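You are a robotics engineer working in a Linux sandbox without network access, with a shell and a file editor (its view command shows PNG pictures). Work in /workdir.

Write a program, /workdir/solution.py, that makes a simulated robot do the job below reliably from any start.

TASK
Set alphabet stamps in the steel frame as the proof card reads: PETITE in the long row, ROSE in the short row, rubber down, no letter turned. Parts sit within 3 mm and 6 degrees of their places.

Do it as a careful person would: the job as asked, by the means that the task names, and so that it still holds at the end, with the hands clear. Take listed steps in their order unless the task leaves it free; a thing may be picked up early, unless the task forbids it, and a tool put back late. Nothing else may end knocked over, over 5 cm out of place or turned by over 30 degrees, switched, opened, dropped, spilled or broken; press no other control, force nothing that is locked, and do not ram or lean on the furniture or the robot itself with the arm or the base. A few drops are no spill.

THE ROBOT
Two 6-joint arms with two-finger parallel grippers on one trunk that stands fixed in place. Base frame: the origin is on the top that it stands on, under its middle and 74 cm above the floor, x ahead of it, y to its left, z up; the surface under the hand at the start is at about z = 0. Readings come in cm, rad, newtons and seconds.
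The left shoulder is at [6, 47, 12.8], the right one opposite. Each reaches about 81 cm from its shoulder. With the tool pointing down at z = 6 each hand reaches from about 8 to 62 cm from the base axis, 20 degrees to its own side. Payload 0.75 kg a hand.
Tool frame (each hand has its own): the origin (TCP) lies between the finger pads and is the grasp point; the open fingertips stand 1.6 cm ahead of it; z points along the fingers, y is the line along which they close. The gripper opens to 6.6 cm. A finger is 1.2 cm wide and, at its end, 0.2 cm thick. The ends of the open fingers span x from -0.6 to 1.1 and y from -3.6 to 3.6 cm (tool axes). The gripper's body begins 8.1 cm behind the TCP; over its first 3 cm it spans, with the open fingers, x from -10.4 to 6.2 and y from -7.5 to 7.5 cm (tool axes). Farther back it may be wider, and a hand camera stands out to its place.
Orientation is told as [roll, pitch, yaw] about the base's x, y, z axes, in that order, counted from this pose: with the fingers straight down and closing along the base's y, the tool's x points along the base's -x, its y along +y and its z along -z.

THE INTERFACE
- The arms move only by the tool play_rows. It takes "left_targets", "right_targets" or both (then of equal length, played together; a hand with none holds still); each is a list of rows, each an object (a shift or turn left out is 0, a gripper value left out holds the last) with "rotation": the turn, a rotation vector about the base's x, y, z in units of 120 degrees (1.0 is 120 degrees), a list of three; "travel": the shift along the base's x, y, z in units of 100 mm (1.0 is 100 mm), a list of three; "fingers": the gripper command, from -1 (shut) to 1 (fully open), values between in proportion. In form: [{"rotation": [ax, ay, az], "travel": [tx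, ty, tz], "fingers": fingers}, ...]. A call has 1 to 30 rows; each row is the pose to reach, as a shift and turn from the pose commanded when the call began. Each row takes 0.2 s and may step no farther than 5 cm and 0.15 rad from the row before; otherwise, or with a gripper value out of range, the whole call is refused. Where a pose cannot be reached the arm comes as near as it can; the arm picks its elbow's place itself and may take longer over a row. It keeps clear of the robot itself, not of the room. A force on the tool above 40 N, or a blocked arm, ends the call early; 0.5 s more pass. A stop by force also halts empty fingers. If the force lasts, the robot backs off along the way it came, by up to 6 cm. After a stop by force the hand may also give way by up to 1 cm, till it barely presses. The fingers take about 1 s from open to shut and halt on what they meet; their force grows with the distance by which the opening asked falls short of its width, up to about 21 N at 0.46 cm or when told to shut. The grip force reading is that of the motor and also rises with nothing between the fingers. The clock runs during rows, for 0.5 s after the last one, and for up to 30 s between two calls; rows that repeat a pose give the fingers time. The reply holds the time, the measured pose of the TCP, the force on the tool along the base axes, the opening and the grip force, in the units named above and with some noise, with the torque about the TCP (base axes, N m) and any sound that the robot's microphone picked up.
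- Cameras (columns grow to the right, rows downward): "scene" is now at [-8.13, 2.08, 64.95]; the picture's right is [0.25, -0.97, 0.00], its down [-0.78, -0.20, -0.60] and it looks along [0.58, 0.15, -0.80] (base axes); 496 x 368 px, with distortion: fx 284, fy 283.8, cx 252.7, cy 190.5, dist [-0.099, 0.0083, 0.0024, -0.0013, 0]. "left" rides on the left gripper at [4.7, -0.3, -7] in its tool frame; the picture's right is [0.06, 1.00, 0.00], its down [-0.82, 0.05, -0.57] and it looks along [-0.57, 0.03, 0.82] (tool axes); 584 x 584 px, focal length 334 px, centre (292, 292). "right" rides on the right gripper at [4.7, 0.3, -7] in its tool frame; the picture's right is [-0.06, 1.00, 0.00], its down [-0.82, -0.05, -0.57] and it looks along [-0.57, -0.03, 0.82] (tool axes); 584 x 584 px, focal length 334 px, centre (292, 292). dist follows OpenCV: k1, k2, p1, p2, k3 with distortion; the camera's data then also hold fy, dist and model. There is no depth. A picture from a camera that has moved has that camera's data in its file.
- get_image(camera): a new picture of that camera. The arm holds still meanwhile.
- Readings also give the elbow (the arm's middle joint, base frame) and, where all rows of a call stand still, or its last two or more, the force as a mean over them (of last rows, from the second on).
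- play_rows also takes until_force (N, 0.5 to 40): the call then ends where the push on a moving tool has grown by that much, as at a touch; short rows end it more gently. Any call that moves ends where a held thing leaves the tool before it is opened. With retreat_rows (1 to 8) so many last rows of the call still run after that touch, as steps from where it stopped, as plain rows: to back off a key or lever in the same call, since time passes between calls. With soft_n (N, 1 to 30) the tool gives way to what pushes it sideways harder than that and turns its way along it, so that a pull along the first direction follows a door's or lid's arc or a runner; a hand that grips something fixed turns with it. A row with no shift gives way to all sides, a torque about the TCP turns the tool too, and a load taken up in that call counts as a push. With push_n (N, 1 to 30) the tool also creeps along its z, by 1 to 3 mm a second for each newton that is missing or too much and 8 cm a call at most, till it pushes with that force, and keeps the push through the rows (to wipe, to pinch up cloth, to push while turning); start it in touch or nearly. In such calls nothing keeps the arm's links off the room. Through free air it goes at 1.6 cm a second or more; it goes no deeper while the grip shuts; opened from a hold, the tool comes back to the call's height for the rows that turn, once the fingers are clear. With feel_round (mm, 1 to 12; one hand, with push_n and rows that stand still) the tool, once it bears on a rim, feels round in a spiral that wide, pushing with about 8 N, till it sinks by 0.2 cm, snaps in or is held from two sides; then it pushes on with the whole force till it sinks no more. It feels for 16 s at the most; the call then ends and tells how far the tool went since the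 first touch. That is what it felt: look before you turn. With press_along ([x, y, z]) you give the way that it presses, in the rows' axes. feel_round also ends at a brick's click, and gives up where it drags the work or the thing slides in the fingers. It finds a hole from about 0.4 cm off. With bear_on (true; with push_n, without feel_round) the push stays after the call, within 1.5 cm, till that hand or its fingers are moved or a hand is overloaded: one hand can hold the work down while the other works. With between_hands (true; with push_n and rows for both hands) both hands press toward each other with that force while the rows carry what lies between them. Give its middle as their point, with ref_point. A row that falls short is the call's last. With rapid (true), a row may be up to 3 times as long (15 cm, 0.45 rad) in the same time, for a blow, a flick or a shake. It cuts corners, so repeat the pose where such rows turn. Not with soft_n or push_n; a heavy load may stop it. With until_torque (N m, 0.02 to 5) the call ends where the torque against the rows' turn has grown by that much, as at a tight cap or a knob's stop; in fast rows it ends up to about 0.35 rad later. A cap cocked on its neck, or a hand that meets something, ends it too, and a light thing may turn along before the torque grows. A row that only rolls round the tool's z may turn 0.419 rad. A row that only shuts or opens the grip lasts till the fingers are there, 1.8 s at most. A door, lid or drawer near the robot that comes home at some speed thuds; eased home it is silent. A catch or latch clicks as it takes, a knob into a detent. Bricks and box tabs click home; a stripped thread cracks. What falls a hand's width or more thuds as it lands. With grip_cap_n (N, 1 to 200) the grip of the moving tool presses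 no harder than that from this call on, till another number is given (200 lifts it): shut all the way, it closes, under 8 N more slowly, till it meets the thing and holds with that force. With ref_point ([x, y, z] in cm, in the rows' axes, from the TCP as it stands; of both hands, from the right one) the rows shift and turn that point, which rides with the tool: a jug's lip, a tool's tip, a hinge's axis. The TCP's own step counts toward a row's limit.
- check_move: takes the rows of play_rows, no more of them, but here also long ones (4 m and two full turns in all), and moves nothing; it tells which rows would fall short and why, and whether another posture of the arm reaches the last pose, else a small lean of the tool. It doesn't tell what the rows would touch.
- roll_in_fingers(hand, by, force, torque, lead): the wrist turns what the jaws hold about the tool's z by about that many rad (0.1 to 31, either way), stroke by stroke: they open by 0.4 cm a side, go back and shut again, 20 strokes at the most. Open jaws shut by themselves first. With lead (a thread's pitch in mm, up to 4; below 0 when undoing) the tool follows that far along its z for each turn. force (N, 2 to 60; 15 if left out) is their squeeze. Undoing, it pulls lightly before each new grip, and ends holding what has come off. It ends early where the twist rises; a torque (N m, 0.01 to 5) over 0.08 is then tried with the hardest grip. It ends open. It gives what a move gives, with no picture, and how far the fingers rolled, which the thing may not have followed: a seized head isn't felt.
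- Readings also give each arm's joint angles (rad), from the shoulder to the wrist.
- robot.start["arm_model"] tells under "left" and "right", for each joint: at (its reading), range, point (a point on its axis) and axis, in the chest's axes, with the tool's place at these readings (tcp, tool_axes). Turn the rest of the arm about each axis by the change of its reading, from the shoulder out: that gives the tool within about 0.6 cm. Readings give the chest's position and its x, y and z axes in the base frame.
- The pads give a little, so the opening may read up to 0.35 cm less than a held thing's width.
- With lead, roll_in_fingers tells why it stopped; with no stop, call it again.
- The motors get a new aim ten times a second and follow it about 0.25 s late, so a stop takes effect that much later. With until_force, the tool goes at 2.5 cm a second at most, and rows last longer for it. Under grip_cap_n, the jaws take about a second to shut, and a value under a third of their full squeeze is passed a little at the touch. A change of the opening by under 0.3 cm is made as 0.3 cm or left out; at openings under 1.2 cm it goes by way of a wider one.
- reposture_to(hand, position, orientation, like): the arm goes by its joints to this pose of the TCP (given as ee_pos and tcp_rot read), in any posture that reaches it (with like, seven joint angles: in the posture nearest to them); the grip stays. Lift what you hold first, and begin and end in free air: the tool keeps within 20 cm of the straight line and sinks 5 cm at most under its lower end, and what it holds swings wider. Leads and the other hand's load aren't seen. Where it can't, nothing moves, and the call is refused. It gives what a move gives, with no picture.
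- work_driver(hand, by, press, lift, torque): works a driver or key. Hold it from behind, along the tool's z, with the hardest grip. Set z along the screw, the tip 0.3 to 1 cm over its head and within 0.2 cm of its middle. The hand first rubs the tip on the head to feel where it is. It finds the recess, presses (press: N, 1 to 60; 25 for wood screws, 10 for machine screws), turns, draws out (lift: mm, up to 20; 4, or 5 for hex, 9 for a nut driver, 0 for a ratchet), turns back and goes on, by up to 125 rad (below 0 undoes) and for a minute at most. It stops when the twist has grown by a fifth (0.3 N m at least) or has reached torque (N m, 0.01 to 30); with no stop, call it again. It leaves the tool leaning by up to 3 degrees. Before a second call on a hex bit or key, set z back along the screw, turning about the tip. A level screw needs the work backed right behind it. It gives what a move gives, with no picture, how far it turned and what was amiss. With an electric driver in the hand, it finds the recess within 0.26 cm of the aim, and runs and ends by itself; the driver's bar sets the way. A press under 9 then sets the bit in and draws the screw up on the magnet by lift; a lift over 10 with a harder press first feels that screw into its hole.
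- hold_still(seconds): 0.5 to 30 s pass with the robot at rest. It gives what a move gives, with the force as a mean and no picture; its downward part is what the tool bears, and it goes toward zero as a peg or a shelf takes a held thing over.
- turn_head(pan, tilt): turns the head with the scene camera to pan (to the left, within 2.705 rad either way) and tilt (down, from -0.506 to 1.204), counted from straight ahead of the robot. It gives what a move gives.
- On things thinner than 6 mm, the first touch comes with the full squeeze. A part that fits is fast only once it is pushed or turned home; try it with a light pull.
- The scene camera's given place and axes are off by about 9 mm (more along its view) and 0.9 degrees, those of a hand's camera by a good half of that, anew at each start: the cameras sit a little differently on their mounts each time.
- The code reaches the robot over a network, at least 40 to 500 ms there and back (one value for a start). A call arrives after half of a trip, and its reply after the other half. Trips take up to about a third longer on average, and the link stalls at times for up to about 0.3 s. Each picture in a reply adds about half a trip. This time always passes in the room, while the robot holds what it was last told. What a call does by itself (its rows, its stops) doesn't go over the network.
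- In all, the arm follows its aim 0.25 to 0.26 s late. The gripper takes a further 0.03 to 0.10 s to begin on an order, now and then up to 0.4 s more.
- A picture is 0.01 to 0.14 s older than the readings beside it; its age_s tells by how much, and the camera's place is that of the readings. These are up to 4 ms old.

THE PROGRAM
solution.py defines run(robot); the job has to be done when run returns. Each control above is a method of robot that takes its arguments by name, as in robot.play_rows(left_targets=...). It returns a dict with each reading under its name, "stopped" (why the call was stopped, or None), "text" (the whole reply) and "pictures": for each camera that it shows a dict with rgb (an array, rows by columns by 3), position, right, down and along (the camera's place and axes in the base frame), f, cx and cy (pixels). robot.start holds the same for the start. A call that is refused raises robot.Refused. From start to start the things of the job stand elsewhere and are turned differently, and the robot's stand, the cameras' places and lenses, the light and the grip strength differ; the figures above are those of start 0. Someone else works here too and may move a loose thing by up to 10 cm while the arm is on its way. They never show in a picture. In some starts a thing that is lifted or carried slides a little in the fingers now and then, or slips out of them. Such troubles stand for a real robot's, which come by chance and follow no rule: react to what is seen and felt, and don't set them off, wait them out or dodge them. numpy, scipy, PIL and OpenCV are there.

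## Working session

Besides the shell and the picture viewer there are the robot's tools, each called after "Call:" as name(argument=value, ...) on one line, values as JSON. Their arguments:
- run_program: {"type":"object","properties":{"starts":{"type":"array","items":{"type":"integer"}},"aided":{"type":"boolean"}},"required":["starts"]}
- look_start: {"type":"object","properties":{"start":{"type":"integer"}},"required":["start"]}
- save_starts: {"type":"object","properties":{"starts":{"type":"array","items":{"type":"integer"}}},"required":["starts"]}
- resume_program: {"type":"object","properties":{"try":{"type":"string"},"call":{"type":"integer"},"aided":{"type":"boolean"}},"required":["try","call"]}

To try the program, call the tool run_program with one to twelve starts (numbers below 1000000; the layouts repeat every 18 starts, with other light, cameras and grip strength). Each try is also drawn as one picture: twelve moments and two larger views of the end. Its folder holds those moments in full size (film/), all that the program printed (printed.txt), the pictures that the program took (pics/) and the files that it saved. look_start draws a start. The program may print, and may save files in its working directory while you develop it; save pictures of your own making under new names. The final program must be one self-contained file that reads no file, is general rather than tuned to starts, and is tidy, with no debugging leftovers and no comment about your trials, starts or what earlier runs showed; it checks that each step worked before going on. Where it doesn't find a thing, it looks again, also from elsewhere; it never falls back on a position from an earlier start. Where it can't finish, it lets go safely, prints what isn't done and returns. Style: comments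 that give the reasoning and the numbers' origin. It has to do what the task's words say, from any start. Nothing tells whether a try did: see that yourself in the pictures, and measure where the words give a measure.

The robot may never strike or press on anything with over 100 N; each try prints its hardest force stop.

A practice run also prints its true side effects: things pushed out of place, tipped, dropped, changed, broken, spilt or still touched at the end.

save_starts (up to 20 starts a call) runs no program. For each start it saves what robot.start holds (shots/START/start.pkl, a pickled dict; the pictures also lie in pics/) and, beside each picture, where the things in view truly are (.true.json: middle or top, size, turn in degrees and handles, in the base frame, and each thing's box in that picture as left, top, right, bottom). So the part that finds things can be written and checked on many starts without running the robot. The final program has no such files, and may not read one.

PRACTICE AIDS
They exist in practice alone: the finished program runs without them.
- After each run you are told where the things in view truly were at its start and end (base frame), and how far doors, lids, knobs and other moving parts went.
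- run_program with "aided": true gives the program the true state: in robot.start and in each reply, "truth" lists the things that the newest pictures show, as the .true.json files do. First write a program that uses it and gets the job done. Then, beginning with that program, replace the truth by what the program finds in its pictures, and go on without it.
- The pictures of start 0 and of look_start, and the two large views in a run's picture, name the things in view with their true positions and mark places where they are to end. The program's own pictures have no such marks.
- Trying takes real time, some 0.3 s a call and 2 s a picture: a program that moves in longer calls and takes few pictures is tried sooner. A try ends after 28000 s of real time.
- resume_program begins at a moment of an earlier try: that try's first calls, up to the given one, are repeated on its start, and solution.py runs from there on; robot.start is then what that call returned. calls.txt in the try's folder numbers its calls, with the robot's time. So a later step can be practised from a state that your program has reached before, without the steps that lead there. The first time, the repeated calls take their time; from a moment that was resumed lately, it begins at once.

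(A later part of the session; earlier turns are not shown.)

```bash
cd /workdir && cat src/70_*.py src/75_*.py src/80_*.py src/85_*.py
```

```text
# ---------------------------------------------------------------------------------------------
# Moving an arm
# ---------------------------------------------------------------------------------------------

JOINT_SIGNS = {"left": np.array([-1, 1, 1, -1, 1, -1]), "right": np.ones(6)}  # the left is mirrored
ROW_TRAVEL, ROW_TURN = 4.0, 0.115  # of 5 cm and 0.15 rad; the rest is for friction and sag
ROWS_PER_CALL = 24  # keeps the turn of a call under half a circle
# How far each joint stays behind its aim, measured as aim minus reading after free moves.
FRICTION = np.array([4.0, 9.5, 6.8, 2.0, 2.7, 4.5]) / 1000


class Trouble(Exception):
    """A step did not work."""


def sag(joints):
    upper, fore = np.sin(joints[1] + 0.197), np.sin(joints[1] + joints[2])
    return np.array([0, 0.017 * upper + 0.0095 * fore, 0.0115 * fore, 0, 0, 0])


def sampled(curve, travel):
    """Poses along a curve (a function of 0 to 1), a row apart, with a short last step to settle."""
    probes = [curve(s) for s in np.linspace(0, 1, 7)]
    rates = 6 * np.array([step_between(a, b) for a, b in zip(probes, probes[1:])])
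    count = 1 + int(max(np.linalg.norm(rates[:, :3], axis=1).max() / ROW_TURN,
                        np.linalg.norm(rates[:, 3:], axis=1).max() / travel))
    return [curve(s / count) for s in [*range(1, count), count - 0.2, count]]


def straight(start, end, travel=ROW_TRAVEL):
    step = step_between(start, end)
    return sampled(lambda s: nudged(start, s * step), travel) if np.abs(step).max() > 1e-6 else []


class Arm(ArmModel):
    """Moves the true tool to given poses, by aiming beyond them against sag and friction."""

    def __init__(self, robot, name):
        super().__init__(name)
        self.robot = robot
        self.aim = None  # the pose last commanded, from which rows count
        self.grip = None  # the pose in the tool frame of the stamp that it holds
        self.drift = np.zeros(3)  # how far a slow descent over the frame still ends off its goal
        self.note(robot.start)

    def note(self, reply):
        angles = np.delete(reply[self.name + "_joint angles"], 2)  # the third is a dummy
        self.joints = angles * JOINT_SIGNS[self.name]
        self.gap = reply[self.name + "_finger_gap"]

    @property
    def tool(self):
        return self.tool_at(self.joints)

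    def aim_for(self, joints, lead=0.0):
        return shift(*self.shoulder) @ forward(joints - sag(joints) + lead * FRICTION)

    def play(self, rows, **options):
        reply = self.robot.play_rows(**{self.name + "_targets": rows}, **options)
        self.note(reply)
        return reply["stopped"] or ("the arm fell short" if "short by" in reply["text"] else None)

    def take_aim(self, rise, joints=None):
        """The aim is unknown at first and after a halt: rise into free air and set it anew, there
        or at the given joint angles."""
        count = 1 + int(rise / 2)
        self.aim = None
        self.play([{"travel": [0, 0, rise / 10 * (k + 1) / count]} for k in range(count)])
        aim = self.aim_for(self.joints if joints is None else joints)
        turn = (aim @ TOOL_DOWN.T)[:3, :3]
        angles = [np.arctan2(turn[2, 1], turn[2, 2]), -np.arcsin(turn[2, 0]), yaw_of(turn)]
        like = np.insert((self.joints if joints is None else joints) * JOINT_SIGNS[self.name], 2, 0.0)
        self.note(self.robot.reposture_to(hand=self.name, position=aim[:3, 3].tolist(),
                                          orientation=[float(a) for a in angles], like=like.tolist()))
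        self.aim = aim

    def rows_for(self, aims, gap):
        rows, turn = [], np.zeros(3)
        for aim in aims:
            step = step_between(self.aim, aim)
            turn = min(step[:3], step[:3] - 2 * np.pi * unit(step[:3]),  # go on past half a circle
                       key=lambda vector: np.linalg.norm(vector - turn))
            rows.append({"rotation": (turn / np.radians(120)).tolist(), "travel": (step[3:] / 10).tolist()})
        if gap is not None:
            rows[0]["fingers"] = 2 * gap / FULL_GAP - 1
        return rows

    def allows(self, path, gap=None):
        """Whether the robot, which keeps a wide berth round its own parts, would follow this path."""
        poses = path[::-(1 + len(path) // ROWS_PER_CALL)][::-1]
        rows = self.rows_for([self.aim_for(self.joints_for(pose)) for pose in poses], gap)
        return "short" not in self.robot.check_move(**{self.name + "_targets": rows})["text"]

    def follow(self, path, gap=None, **options):
        course = np.array([self.joints] + [self.joints_for(tool) for tool in path])
        leads = np.clip(np.diff(course, axis=0) / 0.0005, -1, 1)  # a joint that stays gets no lead
        leads[-1] = leads[-2]
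        aims = [self.aim_for(joints, lead) for joints, lead in zip(course[1:], leads)]
        for first in range(0, len(aims), ROWS_PER_CALL):
            part = aims[first:first + ROWS_PER_CALL]
            reason = self.play(self.rows_for(part, gap), **options)
            self.aim = None if reason else part[-1]
            if reason:
                raise Trouble(reason)

    def move(self, tool, travel=ROW_TRAVEL, **options):
        self.follow(straight(self.tool, tool, travel), **options)

    def swing(self, start, end, travel=ROW_TRAVEL):
        """A path along which all joints turn evenly, so that none meets its limit on the way."""
        first, last = self.joints_for(start), self.joints_for(end)

        def curve(s):
            tool = self.tool_at(first + s * (last - first))
            tool[2, 3] = max(tool[2, 3], min(start[2, 3], end[2, 3]))
            return tool

        return sampled(curve, travel)

    def raised(self, tool, height):
        """The pose lifted to at least this height, and drawn in as far as the reach then demands."""
        tool = shift(z=max(0.0, height - tool[2, 3])) @ tool
        for _ in range(15):
            if self.joints_for(tool)[2] < JOINT_LOW[2]:
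                tool = shift(*unit(self.shoulder[:2] - tool[:2, 3])) @ tool
        return tool

    def viewing_pose(self, target, distance, spin, sway=0.0):
        """A pose that has the target in the part of the picture that the fingers leave free.
        The camera is over the target, or looks outward to it as far as the reach demands."""
        azimuth = np.arctan2(*(target - self.shoulder)[1::-1])
        sight = turn_y(0.25) @ shift(*-self.mount[:3, 3])  # that part lies 0.25 rad off the tool's axis
        for lean in np.arange(0, 1.2, 0.1):
            tool = (shift(*target) @ turn_z(azimuth) @ turn_y(-lean) @ turn_x(sway) @ shift(z=distance)
                    @ TOOL_DOWN @ turn_z(spin) @ sight)
            if self.reaches(tool):
                break
        return self.raised(tool, 20)

    def set_gap(self, gap):
        self.play([{"fingers": 2 * gap / FULL_GAP - 1}])

    def picture(self):
        picture = self.robot.get_image(camera=self.name)["pictures"][self.name]
        self.joints = self.joints_of_picture(picture)
        return picture

    def look(self):
        return self.view(self.picture(), self.gap)


# ---------------------------------------------------------------------------------------------
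# Room for the gripper
# ---------------------------------------------------------------------------------------------

GRASP_GAP = 3.4  # 6 mm of air on either side of a stamp

# The gripper behind the fingers, as (x, y, z) ranges in the tool frame: rail, camera, bracket, motor.
GRIPPER_BLOCKS = (((-3.3, 2.7), (-7.5, 7.5), (-10.0, -7.3)), ((4.0, 6.2), (-1.0, 1.0), (-9.3, -7.0)),
                  ((-11.3, -4.5), (-2.5, 2.5), (-13.7, -9.6)), ((-3.8, 2.0), (-3.0, 3.0), (-22.0, -12.0)))


def block_points(spans, step):
    """Points on the surface of a block."""
    points = np.array(list(product(*(spaced(span, step) for span in spans))))
    return points[((points == points[0]) | (points == points[-1])).any(1)]


STAMP_POINTS = block_points(np.c_[-STAMP_HALF, STAMP_HALF], 1.2)


@lru_cache(None)
def gripper_points(gap):
    """Points on the gripper, with the fingers anywhere between holding a stamp and this gap."""
    parts = [block_points(spans, 2.3) for spans in GRIPPER_BLOCKS]
    for back in (0, 0.6, 1.2, 1.9, 2.7, 3.6, 4.7, 5.9, 7.4):  # from the fingertips
        x0, x1, y0, y1 = (np.interp(back, (0, 3.6, 5.9), sizes) for sizes in
                          ((-0.2, -1.9, -2.8), (0.9, 1.6, 2.8), (0, 0.35, 0.55), (0.2, 2.0, 2.7)))
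        slab = grid(spaced((x0, x1), 1.5), spaced((STAMP_HALF[1] + y0, gap / 2 + y1), 1.5), PINCH[2] - back)
        parts += [slab.reshape(-1, 3) * [1, side, 1] for side in (-1, 1)]
    return np.concatenate(parts)


def octagon(x, y, radius, height):
    return [Box(shift(x, y, height / 2) @ turn_z(k * np.pi / 4), np.array([radius, 0.414 * radius, height / 2]))
            for k in range(4)]


def robot_boxes():
    """The head's pole and foot, and each arm's plate and turret, as the scene camera shows them."""
    boxes = [Box(shift(-4, 0, 30), np.array([6.0, 2.5, 30.0])), *octagon(0, 0, 5.5, 4)]
    for x, y, _ in SHOULDERS.values():
        boxes += octagon(x, y, 10.0, 1.5) + octagon(x, y, 7.5, 8) + octagon(x, y, 6.0, 17)
    return boxes


class Obstacles:
    def __init__(self, boxes):
        self.backs = np.array([inverse(box.pose) for box in boxes])
        self.halves = np.array([box.half for box in boxes])

    def distances(self, points, near=slice(None)):
        """From each box to each point; negative inside."""
        local = points @ self.backs[near, :3, :3].transpose(0, 2, 1) + self.backs[near, None, :3, 3]
        beyond = np.abs(local) - self.halves[near, None]
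        outside = np.maximum(beyond, 0)
        return np.sqrt(np.einsum("bpk,bpk->bp", outside, outside)) + np.minimum(beyond.max(2), 0)

    def room(self, tool, points):
        """Air left round points that ride with the tool, after a margin for error that grows
        with their distance from the fingertips.  More than 2 cm counts as 2."""
        levers = np.linalg.norm(points - PINCH, axis=1)
        points = carry(tool, points)
        near = self.distances(points[::12]).min(1) < 7
        air = np.minimum(self.distances(points, near).min(0, initial=9), points[:, 2])
        return min(2.0, (air - 0.15 - 0.04 * levers).min())


def moving_points(arm):
    """Points on the gripper and on what it holds."""
    if arm.grip is None:
        return gripper_points(FULL_GAP)
    return np.r_[gripper_points(GRASP_GAP), carry(arm.grip, STAMP_POINTS)]


# ---------------------------------------------------------------------------------------------
# What is known about the table
# ---------------------------------------------------------------------------------------------

class Stamp:
    def __init__(self, letter, pose, detail):
        self.letter, self.pose, self.detail = letter, pose, detail
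        self.pocket = None  # the one that it has been seen to sit in properly
        self.inspections = 0

    @property
    def upright(self):
        return self.pose[2, 2] > 0.9

    def refit(self, view, spread, boxes=(), guess=None):
        guess = self.pose if guess is None else guess
        # A letter that may be the other way round would pull the fit aside.
        letter = None if self.letter in REVERSIBLE else self.letter
        return locate(view, guess, stamp_edges(view, guess, letter), spread, boxes=boxes)


class Bench:
    def __init__(self):
        self.frame = self.card = self.board = None
        self.clutter = []
        self.stamps = []  # not the one in the hand

    def surface_at(self, x, y):
        for pose, half, height in ((self.frame, PLATE_HALF, BOARD_Z + FLOOR_Z), (self.board, BOARD_HALF, BOARD_Z)):
            # A stamp beside an edge has its middle 1.1 cm from it, so the line is drawn halfway.
            if np.all(np.abs(carry(inverse(pose), [x, y, 0])[:2]) < np.add(half, 0.5)):
                return height
        return 0.0

    def level_ground(self, x, y, reach):
        """The height of the surface if it is the same this far around, else None."""
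        heights = {self.surface_at(x + dx, y + dy) for dx, dy in product((-reach, reach), repeat=2)}
        return heights.pop() if len(heights) == 1 else None

    def open_pockets(self):
        return [pocket for pocket in POCKETS if all(stamp.pocket != pocket for stamp in self.stamps)]

    def loose_stamps(self):
        return [stamp for stamp in self.stamps if stamp.pocket is None]

    def is_free(self, pose, stamp):
        """Whether no other stamp is in the way of this one as it is lowered to the pose."""
        others = [Box(other.pose, STAMP_HALF) for other in self.loose_stamps() if other is not stamp]
        points = np.concatenate([carry(shift(z=z) @ pose, STAMP_POINTS) for z in (0, 2, 4)])
        return not others or Obstacles(others).distances(points).min() > 0.1

    def move_frame(self, frame):
        for stamp in self.stamps:
            if self.surface_at(*stamp.pose[:2, 3]) > BOARD_Z:
                stamp.pose = frame @ inverse(self.frame) @ stamp.pose
        self.frame = frame

    def boxes(self, without=()):
        return (frame_boxes(self.frame) + card_boxes(self.card)
                + [Box(stamp.pose, STAMP_HALF) for stamp in self.stamps if stamp not in without])

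    def obstacles(self, without=()):
        board = Box(self.board, np.array([*BOARD_HALF, BOARD_Z]))
        return Obstacles(self.boxes(without) + self.clutter + robot_boxes() + [board])

    def record(self, letter, pose, detail):
        stamp = min(self.stamps, key=lambda known: distance_between(known.pose, pose), default=None)
        if stamp is None or distance_between(stamp.pose, pose) > 1.9:  # two stamps are 2.2 apart at least
            self.stamps.append(Stamp(letter, pose, detail))
            return self.stamps[-1]
        if letter is None:  # then the sighting says nothing about the turn round the long axis
            pose = min((pose @ turn_z(k * np.pi / 2) for k in range(4)), key=lambda p: angle_between(p, stamp.pose))
            letter = stamp.letter if angle_between(pose, stamp.pose) < 0.5 else None
        elif letter in REVERSIBLE and angle_between(pose @ turn_z(np.pi), stamp.pose) < 0.5:
            pose = pose @ turn_z(np.pi)  # which way round it is gets settled in the hand
        if stamp.pocket and letter == stamp.letter and angle_between(pose, stamp.pose) < 0.2:
            return stamp
        if detail > min(0.8 * stamp.detail, 14) or stamp.letter is None:  # a far view yields to a near one
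            stamp.letter, stamp.pose, stamp.detail, stamp.pocket = letter, pose, detail, None
        return stamp

    def seated_stamps(self, view):
        if not view.sees(np.array([seat(self.frame, pocket)[:3, 3] for pocket in POCKETS])).any():
            return
        fit = locate(view, self.frame, frame_edges(view, self.frame), [0.005] * 3 + [0.15] * 3, boxes=self.boxes(), tries=1)
        for pocket in POCKETS:
            if fit.share > 0.65 and shows_seated(view, fit.pose, pocket):
                place = seat(self.frame, pocket)
                stamp = self.record(pocket.letter, place, np.inf)
                stamp.pose, stamp.pocket = place, pocket
                yield stamp

    def update(self, view):
        """Take in the stamps that a view shows, and forget those that it shows to be gone.
        Returns the stamps seen."""
        seen = list(self.seated_stamps(view))

        def take_in(sightings):
            for letter, fit, detail in sightings:
                if all(distance_between(fit.pose, stamp.pose) > 1.9 for stamp in seen):
                    seen.append(self.record(letter, fit.pose, detail))

        take_in(upright_stamps(view, self.surface_at))
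        for stamp in [stamp for stamp in self.stamps if stamp not in seen]:
            corners, others = carry(stamp.pose, STAMP_CORNERS), self.boxes([stamp])
            top = corners[np.argsort(corners[:, 2])[4:]]
            if np.linalg.norm(view.local(stamp.pose[:3, 3])) < 32 and view.sees(top, others).all():
                fit = stamp.refit(view, [0.01, 0.01, 0.03, 0.2, 0.2, 0.05], others)
                if fit.share < 0.55:
                    self.stamps.remove(stamp)
                    continue
                if not stamp.upright:
                    take_in([read_sighting(view, fit)])
                seen.append(stamp)
        take_in(toppled_stamps(view, self.surface_at, [Box(stamp.pose, STAMP_HALF) for stamp in self.stamps if stamp.upright]))
        return seen


# ---------------------------------------------------------------------------------------------
# Planning a stamp's way to its pocket
# ---------------------------------------------------------------------------------------------

# grip: the stamp's pose in the tool frame; gap: how far the fingers are open as they come down
Hold = namedtuple("Hold", "arm grip cost gap", defaults=[0.0, GRASP_GAP])
Rest = namedtuple("Rest", "pose cost gap", defaults=[0.0, GRASP_GAP])
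Move = namedtuple("Move", "hold pose final cost")
LIFT = 7.0  # carries a stamp's foot over those in the frame
REGRASP_COST = 2.0  # the unit of all costs: half a regrasp is about as bad as a 40 degree lean


@lru_cache(None)
def grips():
    """Ways to hold a stamp by two sides: from its lettered end (pitch 0) round to its rubber,
    in the middle or, at a price, nearer the end.  2.2 cm deep the tips stay 8 mm over the rim."""
    found = []
    for side, pitch in product(range(4), (0, 15, 28, 40, 50, 70, 90, 110, 128, 140, 180)):
        depths = [(2.2, 0.0)] + [(1.3, 0.5)] * (pitch < 30) + [(3.3, 0.5)] * (100 < pitch)
        for (depth, cost), sign in product(depths, (1, -1) if 0 < pitch < 180 else (1,)):
            tool = (turn_z(side * np.pi / 2) @ shift(z=STAMP_HALF[2] - depth) @ turn_y(sign * np.radians(pitch))
                    @ TOOL_DOWN @ shift(*-PINCH))
            found.append((inverse(tool), cost))
    return found


def free_spots(bench, stamp, pocket):
    """Open, level spots for setting a stamp down: near its way, and by preference between the arms."""
    spots = grid(spaced((12, 46), 2), spaced((-30, 50), 2)).reshape(-1, 3)
    room = Obstacles(bench.boxes([stamp]) + bench.clutter + robot_boxes()).distances(spots).min(0)
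    reach = np.array([np.linalg.norm(spots[:, :2] - shoulder[:2], axis=1) for shoulder in SHOULDERS.values()])
    way = sum(np.linalg.norm(spots[:, :2] - pose[:2, 3], axis=1) for pose in (stamp.pose, seat(bench.frame, pocket)))
    costs = 0.004 * way + 0.08 * np.maximum(8 - room, 0) + 0.1 * (reach.max(0) > 55)
    found = []
    for k in np.argsort(costs):
        if (len(found) < 12 and room[k] > 3.5 and 24 < reach[:, k].min() < 54
                and all(np.linalg.norm(spots[k, :2] - other.pose[:2, 3]) > 5 for other in found)):
            ground = bench.level_ground(*spots[k, :2], 3.0)
            if ground is not None:
                found.append(Rest(shift(*spots[k, :2], ground), costs[k]))
    return found


def resting_poses(spots):
    for spot, cost, _ in spots:
        for yaw in np.arange(16) * np.pi / 8:
            yield Rest(spot @ turn_z(yaw) @ shift(z=STAMP_HALF[2]), cost)
            for side in range(4):
                yield Rest(spot @ turn_z(yaw) @ shift(z=STAMP_HALF[0]) @ turn_y(np.pi / 2) @ turn_z(side * np.pi / 2), cost)


class Planner:
    """A* search over a chain rest - hold - rest - ... - hold - pocket.  Whether a hold works at a
    rest is only worked out when the search gets there."""

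    def __init__(self, arms, bench, stamp, pocket, barred):
        self.holds = [Hold(arm, grip, cost) for arm in arms for grip, cost in grips()]
        place = seat(bench.frame, pocket)
        self.seats = [Rest(place, 0.0)] + [Rest(place @ turn_z(np.pi), 1.5)] * (stamp.letter in REVERSIBLE)
        self.rests = self.seats + list(resting_poses(free_spots(bench, stamp, pocket)))
        self.obstacles = bench.obstacles([stamp])
        # Fingers that close across a row pass outside the stamps that stand in it.
        self.beside_row = bench.obstacles([stamp] + [other for other in bench.stamps if other.pocket and other.pocket.y == pocket.y])
        self.frame = bench.frame
        self.barred = barred  # (arm, tool pose) pairs that have failed
        self.known = {}

    def room(self, tool, seated, gap=GRASP_GAP):
        return (self.beside_row if seated else self.obstacles).room(tool, gripper_points(gap))

    def strain(self, hold, rest, seated=False):
        """Cost of the lack of room and reach; infinite if the hold does not work there."""
        arm, pose, tool = hold.arm, rest.pose, rest.pose @ inverse(hold.grip)
        key = (arm.name, seated, rest.gap, (tool.round(2) + 0.0).tobytes())
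            self.known[key] = np.inf
            lifted = shift(z=LIFT) @ tool
            if arm.reaches(tool, 0.1) and arm.reaches(lifted) and not any(
                    other is arm and apart(failed, tool) < 1.5 and angle_between(failed, tool) < 0.15
                    for other, failed in self.barred):
                room = self.room(tool, seated, rest.gap)
                if room > 0 and self.room(shift(z=LIFT / 2) @ tool, seated, rest.gap) > 0:
                    self.known[key] = 1.5 * max(0, 1 - room) ** 3 + 0.3 * (not arm.reaches(lifted, 0.3))
            if seated:  # the camera guides best from the row's free side, over the frame
                toward = pose[:3, 0] * np.sign(pose[:3, 0] @ tool[:3, 0])
                blocked = self.obstacles.distances(pose[None, :3, 3] + PITCH * toward).min() < 0
                self.known[key] += 0.3 * blocked + 0.01 * (7 + toward @ (pose - self.frame)[:3, 3])

    def search(self, holds, rests, start):
        """Nodes are numbered holds first, then rests, of which the seats come first."""
        count, seats = len(holds), len(self.seats)
        upward = np.array([rest.pose[2, :3] for rest in rests]).T
        lean = np.arccos(np.clip(-np.array([hold.grip[2, :3] for hold in holds]) @ upward, -1, 1))
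        closing = np.array([hold.grip[1, :3] for hold in holds])
        costs = np.where((lean < 0.95) & (np.abs(closing @ upward) < 0.3), 2 * lean ** 2, np.inf)
        costs[:, :seats] *= 2
        costs[:, :seats][(np.abs(closing[:, 1:2]) < 0.9) | (lean[:, :seats] > 0.6)] = np.inf
        entry = [hold.cost + REGRASP_COST for hold in holds] + [rest.cost for rest in rests]
        finish = [min([costs[k, s] + self.strain(hold, rests[s], True) + rests[s].cost
                       for s in range(seats) if costs[k, s] < np.inf] + [REGRASP_COST]) for k, hold in enumerate(holds)]
        ahead = finish + [0.0] * seats + [min(finish) + REGRASP_COST * (1 if z > 0.9 else 2) for z in upward[2, seats:]]
        heap, done = [(0.0, 0.0, True, (start,))], set()
        while heap:
            _, cost, checked, path = heappop(heap)
            node = path[-1]
            if node in done:
                continue
            if not checked:
                hold, rest = min(path[-2:]), max(path[-2:]) - count
                cost += self.strain(holds[hold], rests[rest], rest < seats)
                if cost < np.inf:
                    heappush(heap, (cost + ahead[node], cost, True, path))
            elif count <= node < count + seats:
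                hold, rest = path[start >= count:][:2]
                return Move(holds[hold], rests[rest - count].pose, rest == node, cost)
            else:
                done.add(node)
                links, first = (costs[node], count) if node < count else (costs[:, node - count], 0)
                for other in np.flatnonzero(links < np.inf).tolist():
                    if other + first not in done:
                        total = cost + links[other] + entry[other + first]
                        heappush(heap, (total + ahead[other + first], total, False, path + (other + first,)))
        return None

    def from_table(self, pose):
        """The first move for a stamp that stands or lies at this pose, or None.  Where the fingers
        cannot get square to a lying stamp, they come down askew, and turn it as they shut."""
        for skew in (0.0, 0.3, -0.3, 0.52, -0.52, 0.73, -0.73) if abs(pose[2, 2]) < 0.7 else (0.0,):
            start = Rest(nudged(pose, [0, 0, skew, 0, 0, 0]), gap=GRASP_GAP + 3.2 * abs(skew))
            holds = [hold for hold in self.holds if not (skew and hold.cost)]
            move = self.search(holds, self.rests + [start], len(holds) + len(self.rests))
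            if move:
                hold = Hold(move.hold.arm, move.hold.grip @ inverse(start.pose) @ pose, gap=start.gap)
                return move._replace(hold=hold, cost=move.cost + abs(skew))
        return None

    def from_hand(self, hold):
        return self.search(self.holds + [hold], self.rests, len(self.holds))

    def anywhere(self, hold):
        """A move that only frees the hand, or None."""
        def lean(rest):
            return (rest.pose @ inverse(hold.grip))[2, 2] + 0.1 * rest.cost

        for rest in sorted(self.rests[len(self.seats):], key=lean):
            if self.strain(hold, rest) < np.inf:
                return Move(hold, rest.pose, False, rest.cost)
        return None
```

```bash
cd /workdir && cat src/90_*.py src/95_*.py
```

```text
# ---------------------------------------------------------------------------------------------
# Getting about and looking round
# ---------------------------------------------------------------------------------------------

class Surveyor:
    """Moves the arms through free air, and keeps the picture of the table up to date."""

    def __init__(self, robot):
        self.robot = robot
        self.arms = [Arm(robot, name) for name in SHOULDERS]
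        self.bench = Bench()
        self.scene_error = np.eye(4)
        self.out = list(self.arms)  # the arms that are not parked

    def nearest_arms(self, point):
        return sorted(self.arms, key=lambda arm: np.linalg.norm(arm.shoulder[:2] - point[:2]))

    def route(self, arm, goal):
        """Up, across and down, no higher than it takes to clear everything by 1 cm."""
        start, points = arm.tool, moving_points(arm)
        obstacles = self.bench.obstacles() if self.bench.stamps else None
        for height in (10, 12, 16, 20, 24) if obstacles else (24,):
            up, over = arm.raised(start, height), arm.raised(goal, height)
            if obstacles and all(obstacles.room(tool, points) > 1 for tool in arm.swing(up, over, 2.0)[:-2]):
                break
        return straight(start, up) + arm.swing(up, over) + straight(over, goal)

    def park(self, arm):
        """Straight ahead of its own shoulder, an arm is out of the other's way and the head's sight."""
        goal = shift(33, arm.shoulder[1], 24) @ TOOL_DOWN
        path = self.route(arm, goal)
        if arm.allows(path):
            arm.follow(path)
        else:
            arm.take_aim(max(0.0, 24 - arm.tool[2, 3]), arm.joints_for(goal))
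        self.out.remove(arm)

    def make_way(self, arm):
        for other in [other for other in self.out if other is not arm]:
            self.park(other)

    def travel(self, arm, goals, gap=None):
        """Go to the first of these poses that the robot allows.  Returns whether there is one."""
        self.make_way(arm)
        for goal in goals:
            path = self.route(arm, goal)
            if arm.allows(path, gap):
                self.out = [arm]
                arm.follow(path, gap)
                return True
        return False

    def vantages(self, arm, tool):
        """Poses above this one from which the camera sees what the fingers point at and all around it."""
        obstacles, target = self.bench.obstacles(), carry(tool, PINCH)
        for height, slant in product((14, 11, 18, 22, 26), (1.0, 0.5, 0.0)):  # 1: drawn back along the fingers
            pose = arm.raised(tool @ shift(z=slant * (height - tool[2, 3]) / tool[2, 2]), height)
            x, y, z = carry(inverse(pose @ arm.mount), target)
            if max(abs(x), abs(y)) < 0.6 * z and obstacles.room(pose, moving_points(arm)) > 1:
                yield pose

    def look_down(self, arm, target, distance, spin, sway=0.0):
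        """A picture of the target, with the hand turned otherwise if need be; or None."""
        poses = (arm.viewing_pose(target, distance, spin + more, sway) for more in (0, 0.8, -0.8))
        return arm.picture() if self.travel(arm, poses, FULL_GAP) else None

    def scene(self):
        self.make_way(None)
        view = scene_view(self.robot.get_image(camera="scene")["pictures"]["scene"])
        view.pose = view.pose @ self.scene_error
        return view

    def overview(self):
        """Find the large things.  True matches score at least 0.8, 0.55 and 0.45."""
        bench = self.bench
        for pan, tilt in ((0.15, 1.0), (0.45, 0.9), (-0.2, 0.9)):
            self.robot.turn_head(pan=pan, tilt=tilt)
            view = self.scene()
            poses, scores = zip(find_frame(view), find_card(view), find_board(view))
            if np.all(np.array(scores) > (0.6, 0.35, 0.3)):
                bench.card, bench.board = poses[1:]
                frame, known = poses[0], poses[0] if bench.frame is None else bench.frame
                if angle_between(frame, known) > np.pi / 2:  # a row of stamps can pass for the label
                    frame = frame @ turn_z(np.pi)
                unmoved = apart(frame, known) < 1.2 and angle_between(frame, known) < 0.08
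                bench.move_frame(known if unmoved else frame)  # the hand cameras place it better
                bench.clutter = find_clutter(view, bench.board, bench.boxes() + robot_boxes())
                return
        raise Trouble("the frame, the card and the board are not all in sight")

    def align_scene(self):
        """Correct the scene camera's pose by the things that the hand cameras have placed."""
        view = self.scene()
        models = [(self.bench.frame, frame_edges(view, self.bench.frame))]
        models += [(stamp.pose, stamp_edges(view, stamp.pose)) for stamp in self.bench.stamps]
        edges = joined([Edges(carry(pose, points), tangents @ pose[:3, :3].T, kinds)
                        for pose, (points, tangents, kinds) in models])
        guess = shift(*(find_frame(view)[0] - self.bench.frame)[:3, 3])
        fit = locate(view, guess, edges, [0.015] * 3 + [0.3, 0.3, 0.8], self.bench.frame[:3, 3], good=1.0)
        self.scene_error = self.scene_error @ inverse(view.pose) @ inverse(fit.pose) @ view.pose

    def table_places(self):
        """Where stamps may be: on the board, beside it, and between it and the robot."""
        bench = self.bench
        places = grid(spaced((8, WORK_X[1]), 3), spaced(WORK_Y, 3), STAMP_HALF[2]).reshape(-1, 3)
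        along, across, _ = carry(inverse(bench.board), places).T
        fixed = robot_boxes() + bench.clutter + [Box(bench.card @ shift(y=4), np.array([11, 8, 13]))]
        free = Obstacles(fixed).distances(places).min(0) > 2
        return places[free & (np.abs(along) < BOARD_HALF[0] + 8) & (across < BOARD_HALF[1] + 3)]

    def sweep(self, places, spin):
        """Yields an arm and its picture until each of these places has been in plain view."""
        while len(places):
            near = np.linalg.norm(places[:, None] - places, axis=2) < 11
            target = places[near[np.argmax(near[0] * near.sum(1))]].mean(0)
            arm = self.nearest_arms(target)[0]
            picture = self.look_down(arm, target, 29, spin)
            done = np.linalg.norm(places - target, axis=1) < 8
            if picture:
                yield arm, picture
                done |= in_plain_view(arm.view(picture, arm.gap), places)
            places = places[1:][~done[1:]]

    def look_round(self, places, spin):
        for arm, picture in self.sweep(places, spin):
            self.bench.update(arm.view(picture, arm.gap))

    def inspect(self, stamp):
        """Read a lying stamp's letter, looking down at its end from in front of it."""
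        bench, choices = self.bench, []
        stamp.inspections += 1
        face, obstacles = carry(stamp.pose, [0, 0, STAMP_HALF[2]]), bench.obstacles([stamp])
        facing = np.arctan2(stamp.pose[1, 2], stamp.pose[0, 2])
        for slant, aside in product((0.8, 0.6), (0.0, -0.5, 0.5)):  # the line of sight, from the vertical
            line = shift(*face) @ turn_z(facing + aside) @ turn_y(slant)
            if obstacles.distances(carry(line, np.outer(np.arange(2, 20), [0, 0, 1]))).min() < 0.7:
                continue
            for arm, distance, spin, offset in product(self.arms, (18, 22), np.arange(8) * np.pi / 4, (0.25, 0.6)):
                tool = line @ shift(z=distance) @ TOOL_DOWN @ turn_z(spin) @ turn_y(offset) @ shift(*-arm.mount[:3, 3])
                if tool[2, 2] < -0.7 and tool[2, 3] > 6 and arm.reaches(tool):
                    detail = np.sin(slant) * np.cos(aside) / distance
                    choices.append((tool[2, 2] - 20 * detail, arm, tool))
        for _, arm, tool in sorted(choices, key=lambda choice: choice[0])[10 * (stamp.inspections - 1):]:
            if obstacles.room(tool, gripper_points(FULL_GAP)) > 1.2 and self.travel(arm, [tool], FULL_GAP):
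                bench.update(arm.look())
                return

    def sight_frame(self, view, pivot):
        """Place the frame as this view shows it.  If it has been moved far, find it anew."""
        bench = self.bench
        for spread in ([0.01] * 3 + [0.25] * 3, [0.01, 0.01, 0.04, 0.8, 0.8, 0.2]):
            fit = locate(view, bench.frame, frame_edges(view, bench.frame), spread, pivot, bench.boxes())
            if fit.share > 0.65:
                bench.move_frame(fit.pose)
                return
        self.overview()
        raise Trouble("the frame was not where it had been")

    def study_frame(self, arm, calibration):
        """Pictures of the frame from four postures give an arm its first calibration."""
        middle = carry(self.bench.frame, [0, 0, RIM_Z])
        pictures, used = [], []
        for distance, spin, sway in ((29, 1.6, 0.3), (27, 0.5, 0.0), (22, -0.5, 0.0), (29, -1.6, -0.3)):
            pictures += filter(None, [self.look_down(arm, middle, distance, spin, sway)])
        if len(pictures) < 2 or not arm.calibrate_mount(pictures):
            return []
        for picture in pictures:
            view, guess = arm.view(picture, FULL_GAP), calibration.marks[0]
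            tool = view.pose @ inverse(arm.mount)
            fit = locate(view, guess, frame_edges(view, guess), [0.05] * 3 + [1.0] * 3, tool[:3, 3], tries=8)
            if fit.share > 0.7:
                calibration.add_sighting(arm, picture, view, 0, fit)
                calibration.solve()
                arm.balance_white(view, fit.pose)
                used.append((arm, picture))
        return used

    def calibrate(self):
        """Calibrate both arms on the frame and the upright stamps, and map the table."""
        bench, calibration, taken = self.bench, Calibration(self.arms), []
        calibration.add_mark(bench.frame, BOARD_Z)
        for arm in self.nearest_arms(bench.frame[:3, 3]):
            used = self.study_frame(arm, calibration)
            if len(used) < 2:
                self.overview()
                calibration.marks[0] = bench.frame
                used = self.study_frame(arm, calibration)
            if len(used) < 2:
                raise Trouble(f"the {arm.name} camera does not find the frame")
            taken += used
        bench.board = shift(*(calibration.marks[0] - bench.frame)[:2, 3]) @ bench.board
        places = self.table_places()
        for arm, picture in taken:
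            places = places[~in_plain_view(arm.view(picture, FULL_GAP), places, card_boxes(bench.card))]
        taken += self.sweep(places[::-1] if self.out[0].name == "left" else places, 0.0)
        for arm, picture in taken:
            view = arm.view(picture, FULL_GAP)
            for _, fit, _ in upright_stamps(view, bench.surface_at):
                marks = [k for k, mark in enumerate(calibration.marks) if k and apart(mark, fit.pose) < 2]
                if not marks:
                    ground = bench.level_ground(*fit.pose[:2, 3], 2.5)
                    marks = [calibration.add_mark(fit.pose, None if ground is None else ground + STAMP_HALF[2])]
                if angle_between(calibration.marks[marks[0]], fit.pose) < 0.3:
                    calibration.add_sighting(arm, picture, view, marks[0], fit)
            calibration.solve()
        bench.frame = calibration.marks[0]
        for arm, picture in taken:
            bench.update(arm.view(picture, FULL_GAP))
        self.align_scene()
        self.overview()


# ---------------------------------------------------------------------------------------------
# Handling the stamps
# ---------------------------------------------------------------------------------------------

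def squared(grip):
    """How shutting fingers leave a stamp: midway between them, two sides flat against the pads."""
    sides = np.r_[grip[:3, :2].T, -grip[:3, :2].T]
    side = sides[np.argmax(sides[:, 1])]
    grip = nudged(grip, np.r_[unit(np.cross(side, [0, 1, 0])) * np.arccos(min(1.0, side[1])), 0, 0, 0], PINCH)
    return shift(y=-grip[1, 3]) @ grip


class Typesetter(Surveyor):
    """Does the job step by step, choosing each step from what was last seen."""

    def __init__(self, robot):
        super().__init__(robot)
        self.held = None  # the stamp in the hand
        self.lost_at = None  # where a stamp went missing
        self.barred = []
        self.searches = 0

    def planner(self, stamp, pocket):
        return Planner(self.arms, self.bench, stamp, pocket, self.barred)

    def approach(self, arm, tool, gap):
        """Go to where the camera overlooks the work that is to be done at this pose.
        Returns whether the robot allows both; if not, the pose is not planned again."""
        self.make_way(arm)
        if (arm.allows(self.route(arm, tool), gap)
                and self.travel(arm, self.vantages(arm, tool), None if self.held else FULL_GAP)):
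            return True
        self.barred.append((arm, tool))
        return False

    def lose(self, stamp, place):
        if stamp in self.bench.stamps:
            self.bench.stamps.remove(stamp)
        self.held, self.lost_at = None, place[:3, 3]
        for arm in self.arms:
            arm.grip = None
        raise Trouble(f"the {stamp.letter} has gone missing")

    def pick(self, stamp, hold):
        arm, bench, grasp, planned = hold.arm, self.bench, inverse(hold.grip), stamp.pose
        fingers = gripper_points(hold.gap)

        def look_before_reaching():
            if stamp not in bench.update(arm.look()):
                self.lose(stamp, planned)
            if (stamp.pocket or apart(stamp.pose, planned) > 0.8 or angle_between(stamp.pose, planned) > 0.15
                    or bench.obstacles([stamp]).room(stamp.pose @ grasp, fingers) < -0.1):
                raise Trouble("the planned grasp no longer fits")

        look_before_reaching()
        hover = carry(planned, STAMP_CORNERS)[:, 2].max() - carry(planned @ grasp, fingers)[:, 2].min() + 1.0
        arm.follow(self.route(arm, shift(z=hover) @ stamp.pose @ grasp), hold.gap)
        look_before_reaching()
        for _ in range(3):
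            arm.move(stamp.pose @ grasp, 1.5)
            fit = stamp.refit(arm.look(), [0.01, 0.01, 0.04, 0.25, 0.25, 0.3], bench.boxes([stamp]))
            if fit.share < 0.5:
                self.lose(stamp, planned)
            stamp.pose = fit.pose
            miss = step_between(hold.grip, inverse(arm.tool) @ stamp.pose)
            if np.all(np.abs(miss) < (0.03, 0.05, 0.03, 0.2, 0.15, 0.2)):
                break
        arm.set_gap(0.0)
        if not 1.8 < arm.gap < 2.5:  # a stamp reads 2.1, as the pads give
            arm.set_gap(hold.gap)
            self.barred.append((arm, planned @ grasp))
            raise Trouble("the fingers did not get the stamp")
        bench.stamps.remove(stamp)
        self.held, arm.grip = stamp, squared(inverse(arm.tool) @ stamp.pose)
        arm.move(shift(z=LIFT) @ arm.tool, 2.5)

    def study_grip(self, arm):
        """Find out how the stamp sits in the fingers.  Returns the view past it."""
        stamp, view = self.held, arm.look()
        if arm.gap < 1.5:
            self.lose(stamp, arm.tool)
        close = view.relative_to(arm.tool)
        fit = stamp.refit(close, [0.02, 0.08, 0.01, 0.25, 0.1, 0.25], guess=arm.grip)
        if fit.share < 0.75:  # it may have slid along the pads and swung between them
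            guesses = [nudged(arm.grip, [0, swing, 0, x, 0, z], PINCH) for swing, x, z in
                       product(np.arange(-1.6, 1.61, 0.2), (-0.5, 0, 0.5), (0, 0.5, 1.0, 1.5))]
            fits = [fit_edges(close, guess, stamp_edges(close, guess, stamp.letter), [0.01, 0.15, 0.01, 0.3, 0.02, 0.3],
                              reaches=(10, 6, 3)) for guess in guesses]
            fit = max([fit] + fits, key=lambda other: other.share)
        if fit.share < 0.5:
            raise Trouble("the stamp in the fingers cannot be made out")
        arm.grip = fit.pose
        letter, turn, score = read_letter(close, arm.grip)
        if face_detail(close, arm.grip) > 15 and score > 0.85:
            stamp.letter, arm.grip = letter, arm.grip @ turn_z(turn)
        stamp.pose = arm.tool @ arm.grip
        view.hide(carry(stamp.pose, STAMP_CORNERS))
        return view

    def check_grip(self, arm):
        """Near other stamps the held one's far edges cannot be told from theirs, so only its
        lettered end is watched, and any slip sends the hand back up.  Returns the view past it."""
        view = arm.look()
        close = view.relative_to(arm.tool)
        edges = face_edges(self.held.letter) if face_detail(close, arm.grip) > 15 else stamp_edges(close, arm.grip)
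        fit = fit_edges(close, arm.grip, edges, [0.01, 0.03, 0.01, 0.1, 0.03, 0.1], PINCH)
        pixels = [close.project(carry(grip, edges.points)) for grip in (arm.grip, fit.pose)]
        if arm.gap < 1.5 or fit.share < 0.5 or np.linalg.norm(pixels[1] - pixels[0], axis=1).mean() > 2:
            raise Trouble("the stamp has moved in the fingers")  # two pixels are 0.6 mm there
        view.hide(carry(arm.tool @ arm.grip, STAMP_CORNERS))
        return view

    def release(self, arm, place):
        """Let go, rise, and look at the stamp where it was left."""
        stamp, tool = self.held, arm.tool
        arm.set_gap(GRASP_GAP)
        self.held, arm.grip, stamp.pose, stamp.detail = None, None, place, 0
        self.bench.stamps.append(stamp)
        arm.move(shift(z=LIFT) @ tool, 2.0)
        self.travel(arm, self.vantages(arm, tool), FULL_GAP)
        if stamp not in self.bench.update(arm.look()):
            self.lose(stamp, place)

    def set_down(self, arm, place):
        arm.follow(self.route(arm, shift(z=1.0) @ place @ inverse(arm.grip)))
        self.check_grip(arm)
        arm.move(shift(z=-0.1) @ place @ inverse(arm.grip), 0.4)
        self.release(arm, place)

    def insert(self, arm, place):
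        """Lower the stamp in steps.  The arm is soft (1 N a mm), so a stamp that lands on the rim
        only stays behind; it is then lifted and tried again, later a little to each side."""
        bench = self.bench
        in_frame = inverse(bench.frame) @ place

        def tool_for(x, y, height):
            return shift(*-arm.drift) @ bench.frame @ in_frame @ shift(x, y, height) @ inverse(arm.grip)

        def foot():
            view = self.check_grip(arm)
            fit = fit_edges(view, bench.frame, frame_edges(view, bench.frame), [0.003] * 3 + [0.04] * 3,
                            place[:3, 3], bench.boxes())
            if fit.share < 0.5:
                raise Trouble("the frame is not under the hand")
            bench.move_frame(fit.pose)
            return carry(inverse(bench.frame @ in_frame) @ arm.tool @ arm.grip, [0, 0, -STAMP_HALF[2]]) + [0, 0, STAMP_HALF[2]]

        def goes_in(x, y):
            arm.move(tool_for(x, y, 2.0), 0.6)  # the rim is 1.6 above the pocket's floor
            miss = foot() - (x, y, 2.0)
            arm.drift += 0.5 * bench.frame[:3, :3] @ in_frame[:3, :3] @ np.clip(miss, -0.2, 0.2)
            if np.abs(miss[:2]).max() > 0.12:
                return False
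            for height in (1.0, 0.4):
                arm.move(tool_for(x, y, height), 0.6)
                if foot()[2] > height + 0.35:
                    return False
            return True

        arm.follow(self.route(arm, tool_for(0, 0, 3.4)))
        for x, y in ((0, 0), (0, 0), (0.1, 0), (-0.1, 0), (0, 0.1), (0, -0.1)):
            foot()
            if goes_in(x, y):
                arm.move(tool_for(x, y, -0.05), 0.6)
                self.release(arm, bench.frame @ in_frame)
                return
            arm.move(tool_for(0, 0, 3.2), 1.0)
        raise Trouble("the stamp does not go in")

    def deliver(self, arm):
        """Take the held stamp to its pocket, or to the next stop on its way there."""
        bench, stamp = self.bench, self.held
        self.study_grip(arm)
        move, pocket = None, POCKETS[0]
        for candidate in bench.open_pockets():
            if not move and stamp.letter in (None, candidate.letter) and bench.is_free(seat(bench.frame, candidate), stamp):
                pocket = candidate
                move = self.planner(stamp, pocket).from_hand(Hold(arm, arm.grip))
        if not move or (move.final and stamp.letter is None):
            move = self.planner(stamp, pocket).anywhere(Hold(arm, arm.grip))
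        if not move:
            raise Trouble("there is no room to set the stamp down")
        place = move.pose
        if not self.approach(arm, place @ inverse(arm.grip), GRASP_GAP):
            raise Trouble("the arm may not go there")
        view = self.study_grip(arm)
        if move.final:
            in_frame = inverse(bench.frame) @ place
            self.sight_frame(view, place[:3, 3])
            place = bench.frame @ in_frame
        bench.update(view)
        if (not bench.is_free(place, stamp) or (move.final and pocket not in bench.open_pockets())
                or angle_between(arm.grip, move.hold.grip) > 0.1
                or self.planner(stamp, pocket).room(place @ inverse(arm.grip), move.final) < -0.1):
            raise Trouble("the planned place no longer fits")
        (self.insert if move.final else self.set_down)(arm, place)

    def fetch(self):
        """Pick up a stamp for the first pocket that one can be brought to.  False if there is none."""
        bench = self.bench
        for pocket in bench.open_pockets():
            stamps = [stamp for stamp in bench.loose_stamps()
                      if stamp.letter == pocket.letter and bench.is_free(seat(bench.frame, pocket), stamp)]
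            while stamps:
                moves = {stamp: self.planner(stamp, pocket).from_table(stamp.pose) for stamp in stamps}
                stamps = sorted(filter(moves.get, stamps), key=lambda stamp: moves[stamp].cost)
                for stamp in stamps[:1]:
                    hold = moves[stamp].hold
                    if self.approach(hold.arm, stamp.pose @ inverse(hold.grip), hold.gap):
                        self.pick(stamp, hold)
                        return True
        return False

    def search_near(self, point):
        """A stamp is moved by 10 cm at most, and a dropped one seldom tumbles farther."""
        places = grid(spaced((-12, 12), 3), spaced((-12, 12), 3), STAMP_HALF[2]).reshape(-1, 3)
        places = places[np.linalg.norm(places[:, :2], axis=1) < 13] + [*point[:2], 0]
        self.look_round(places, 0.0)

    def search_table(self):
        self.searches += 1
        self.barred.clear()
        self.overview()
        self.look_round(self.table_places(), (0.0, 1.6, -1.6)[self.searches % 3])

    def proofread(self):
        """Whether fresh pictures show every pocket properly filled."""
        bench, seated = self.bench, set()
        middle = carry(bench.frame, [0, 0, 2 * STAMP_HALF[2]])
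        for spin, arm in product((0.0, 1.6), self.nearest_arms(middle)):
            picture = self.look_down(arm, middle, 20, spin, 0.3)
            if picture:
                view = arm.view(picture, arm.gap)
                self.sight_frame(view, middle)
                seated.update(bench.seated_stamps(view))
                bench.update(view)
            if len(seated) == len(POCKETS):
                return True
        for stamp in set(bench.stamps) - seated:
            stamp.pocket = None
        return False

    def step(self):
        """Do what is most pressing.  Returns whether the job is done."""
        bench = self.bench
        for arm in self.arms:
            if arm.aim is None:
                arm.take_aim(4)
        unread = [stamp for stamp in bench.stamps if stamp.letter is None and stamp.inspections < 2]
        if not bench.stamps:
            self.overview()
            self.calibrate()
        elif self.held:
            self.deliver(next(arm for arm in self.arms if arm.grip is not None))
        elif self.lost_at is not None:
            point, self.lost_at = self.lost_at, None
            self.search_near(point)
        elif not bench.open_pockets():
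            return self.proofread()
        elif unread:
            self.inspect(unread[0])
        elif not self.fetch():
            self.search_table()
        return False


def run(robot):
    job, done = Typesetter(robot), False
    for _ in range(90):
        try:
            done = job.step()
        except (Trouble, robot.Refused):
            continue
        if done or job.searches > 1:
            break
    for arm in job.arms:
        if arm.aim is None:
            arm.take_aim(4)
    job.make_way(None)
    print("Done." if done else f"Not done: {[pocket.letter for pocket in job.bench.open_pockets()]}")
```

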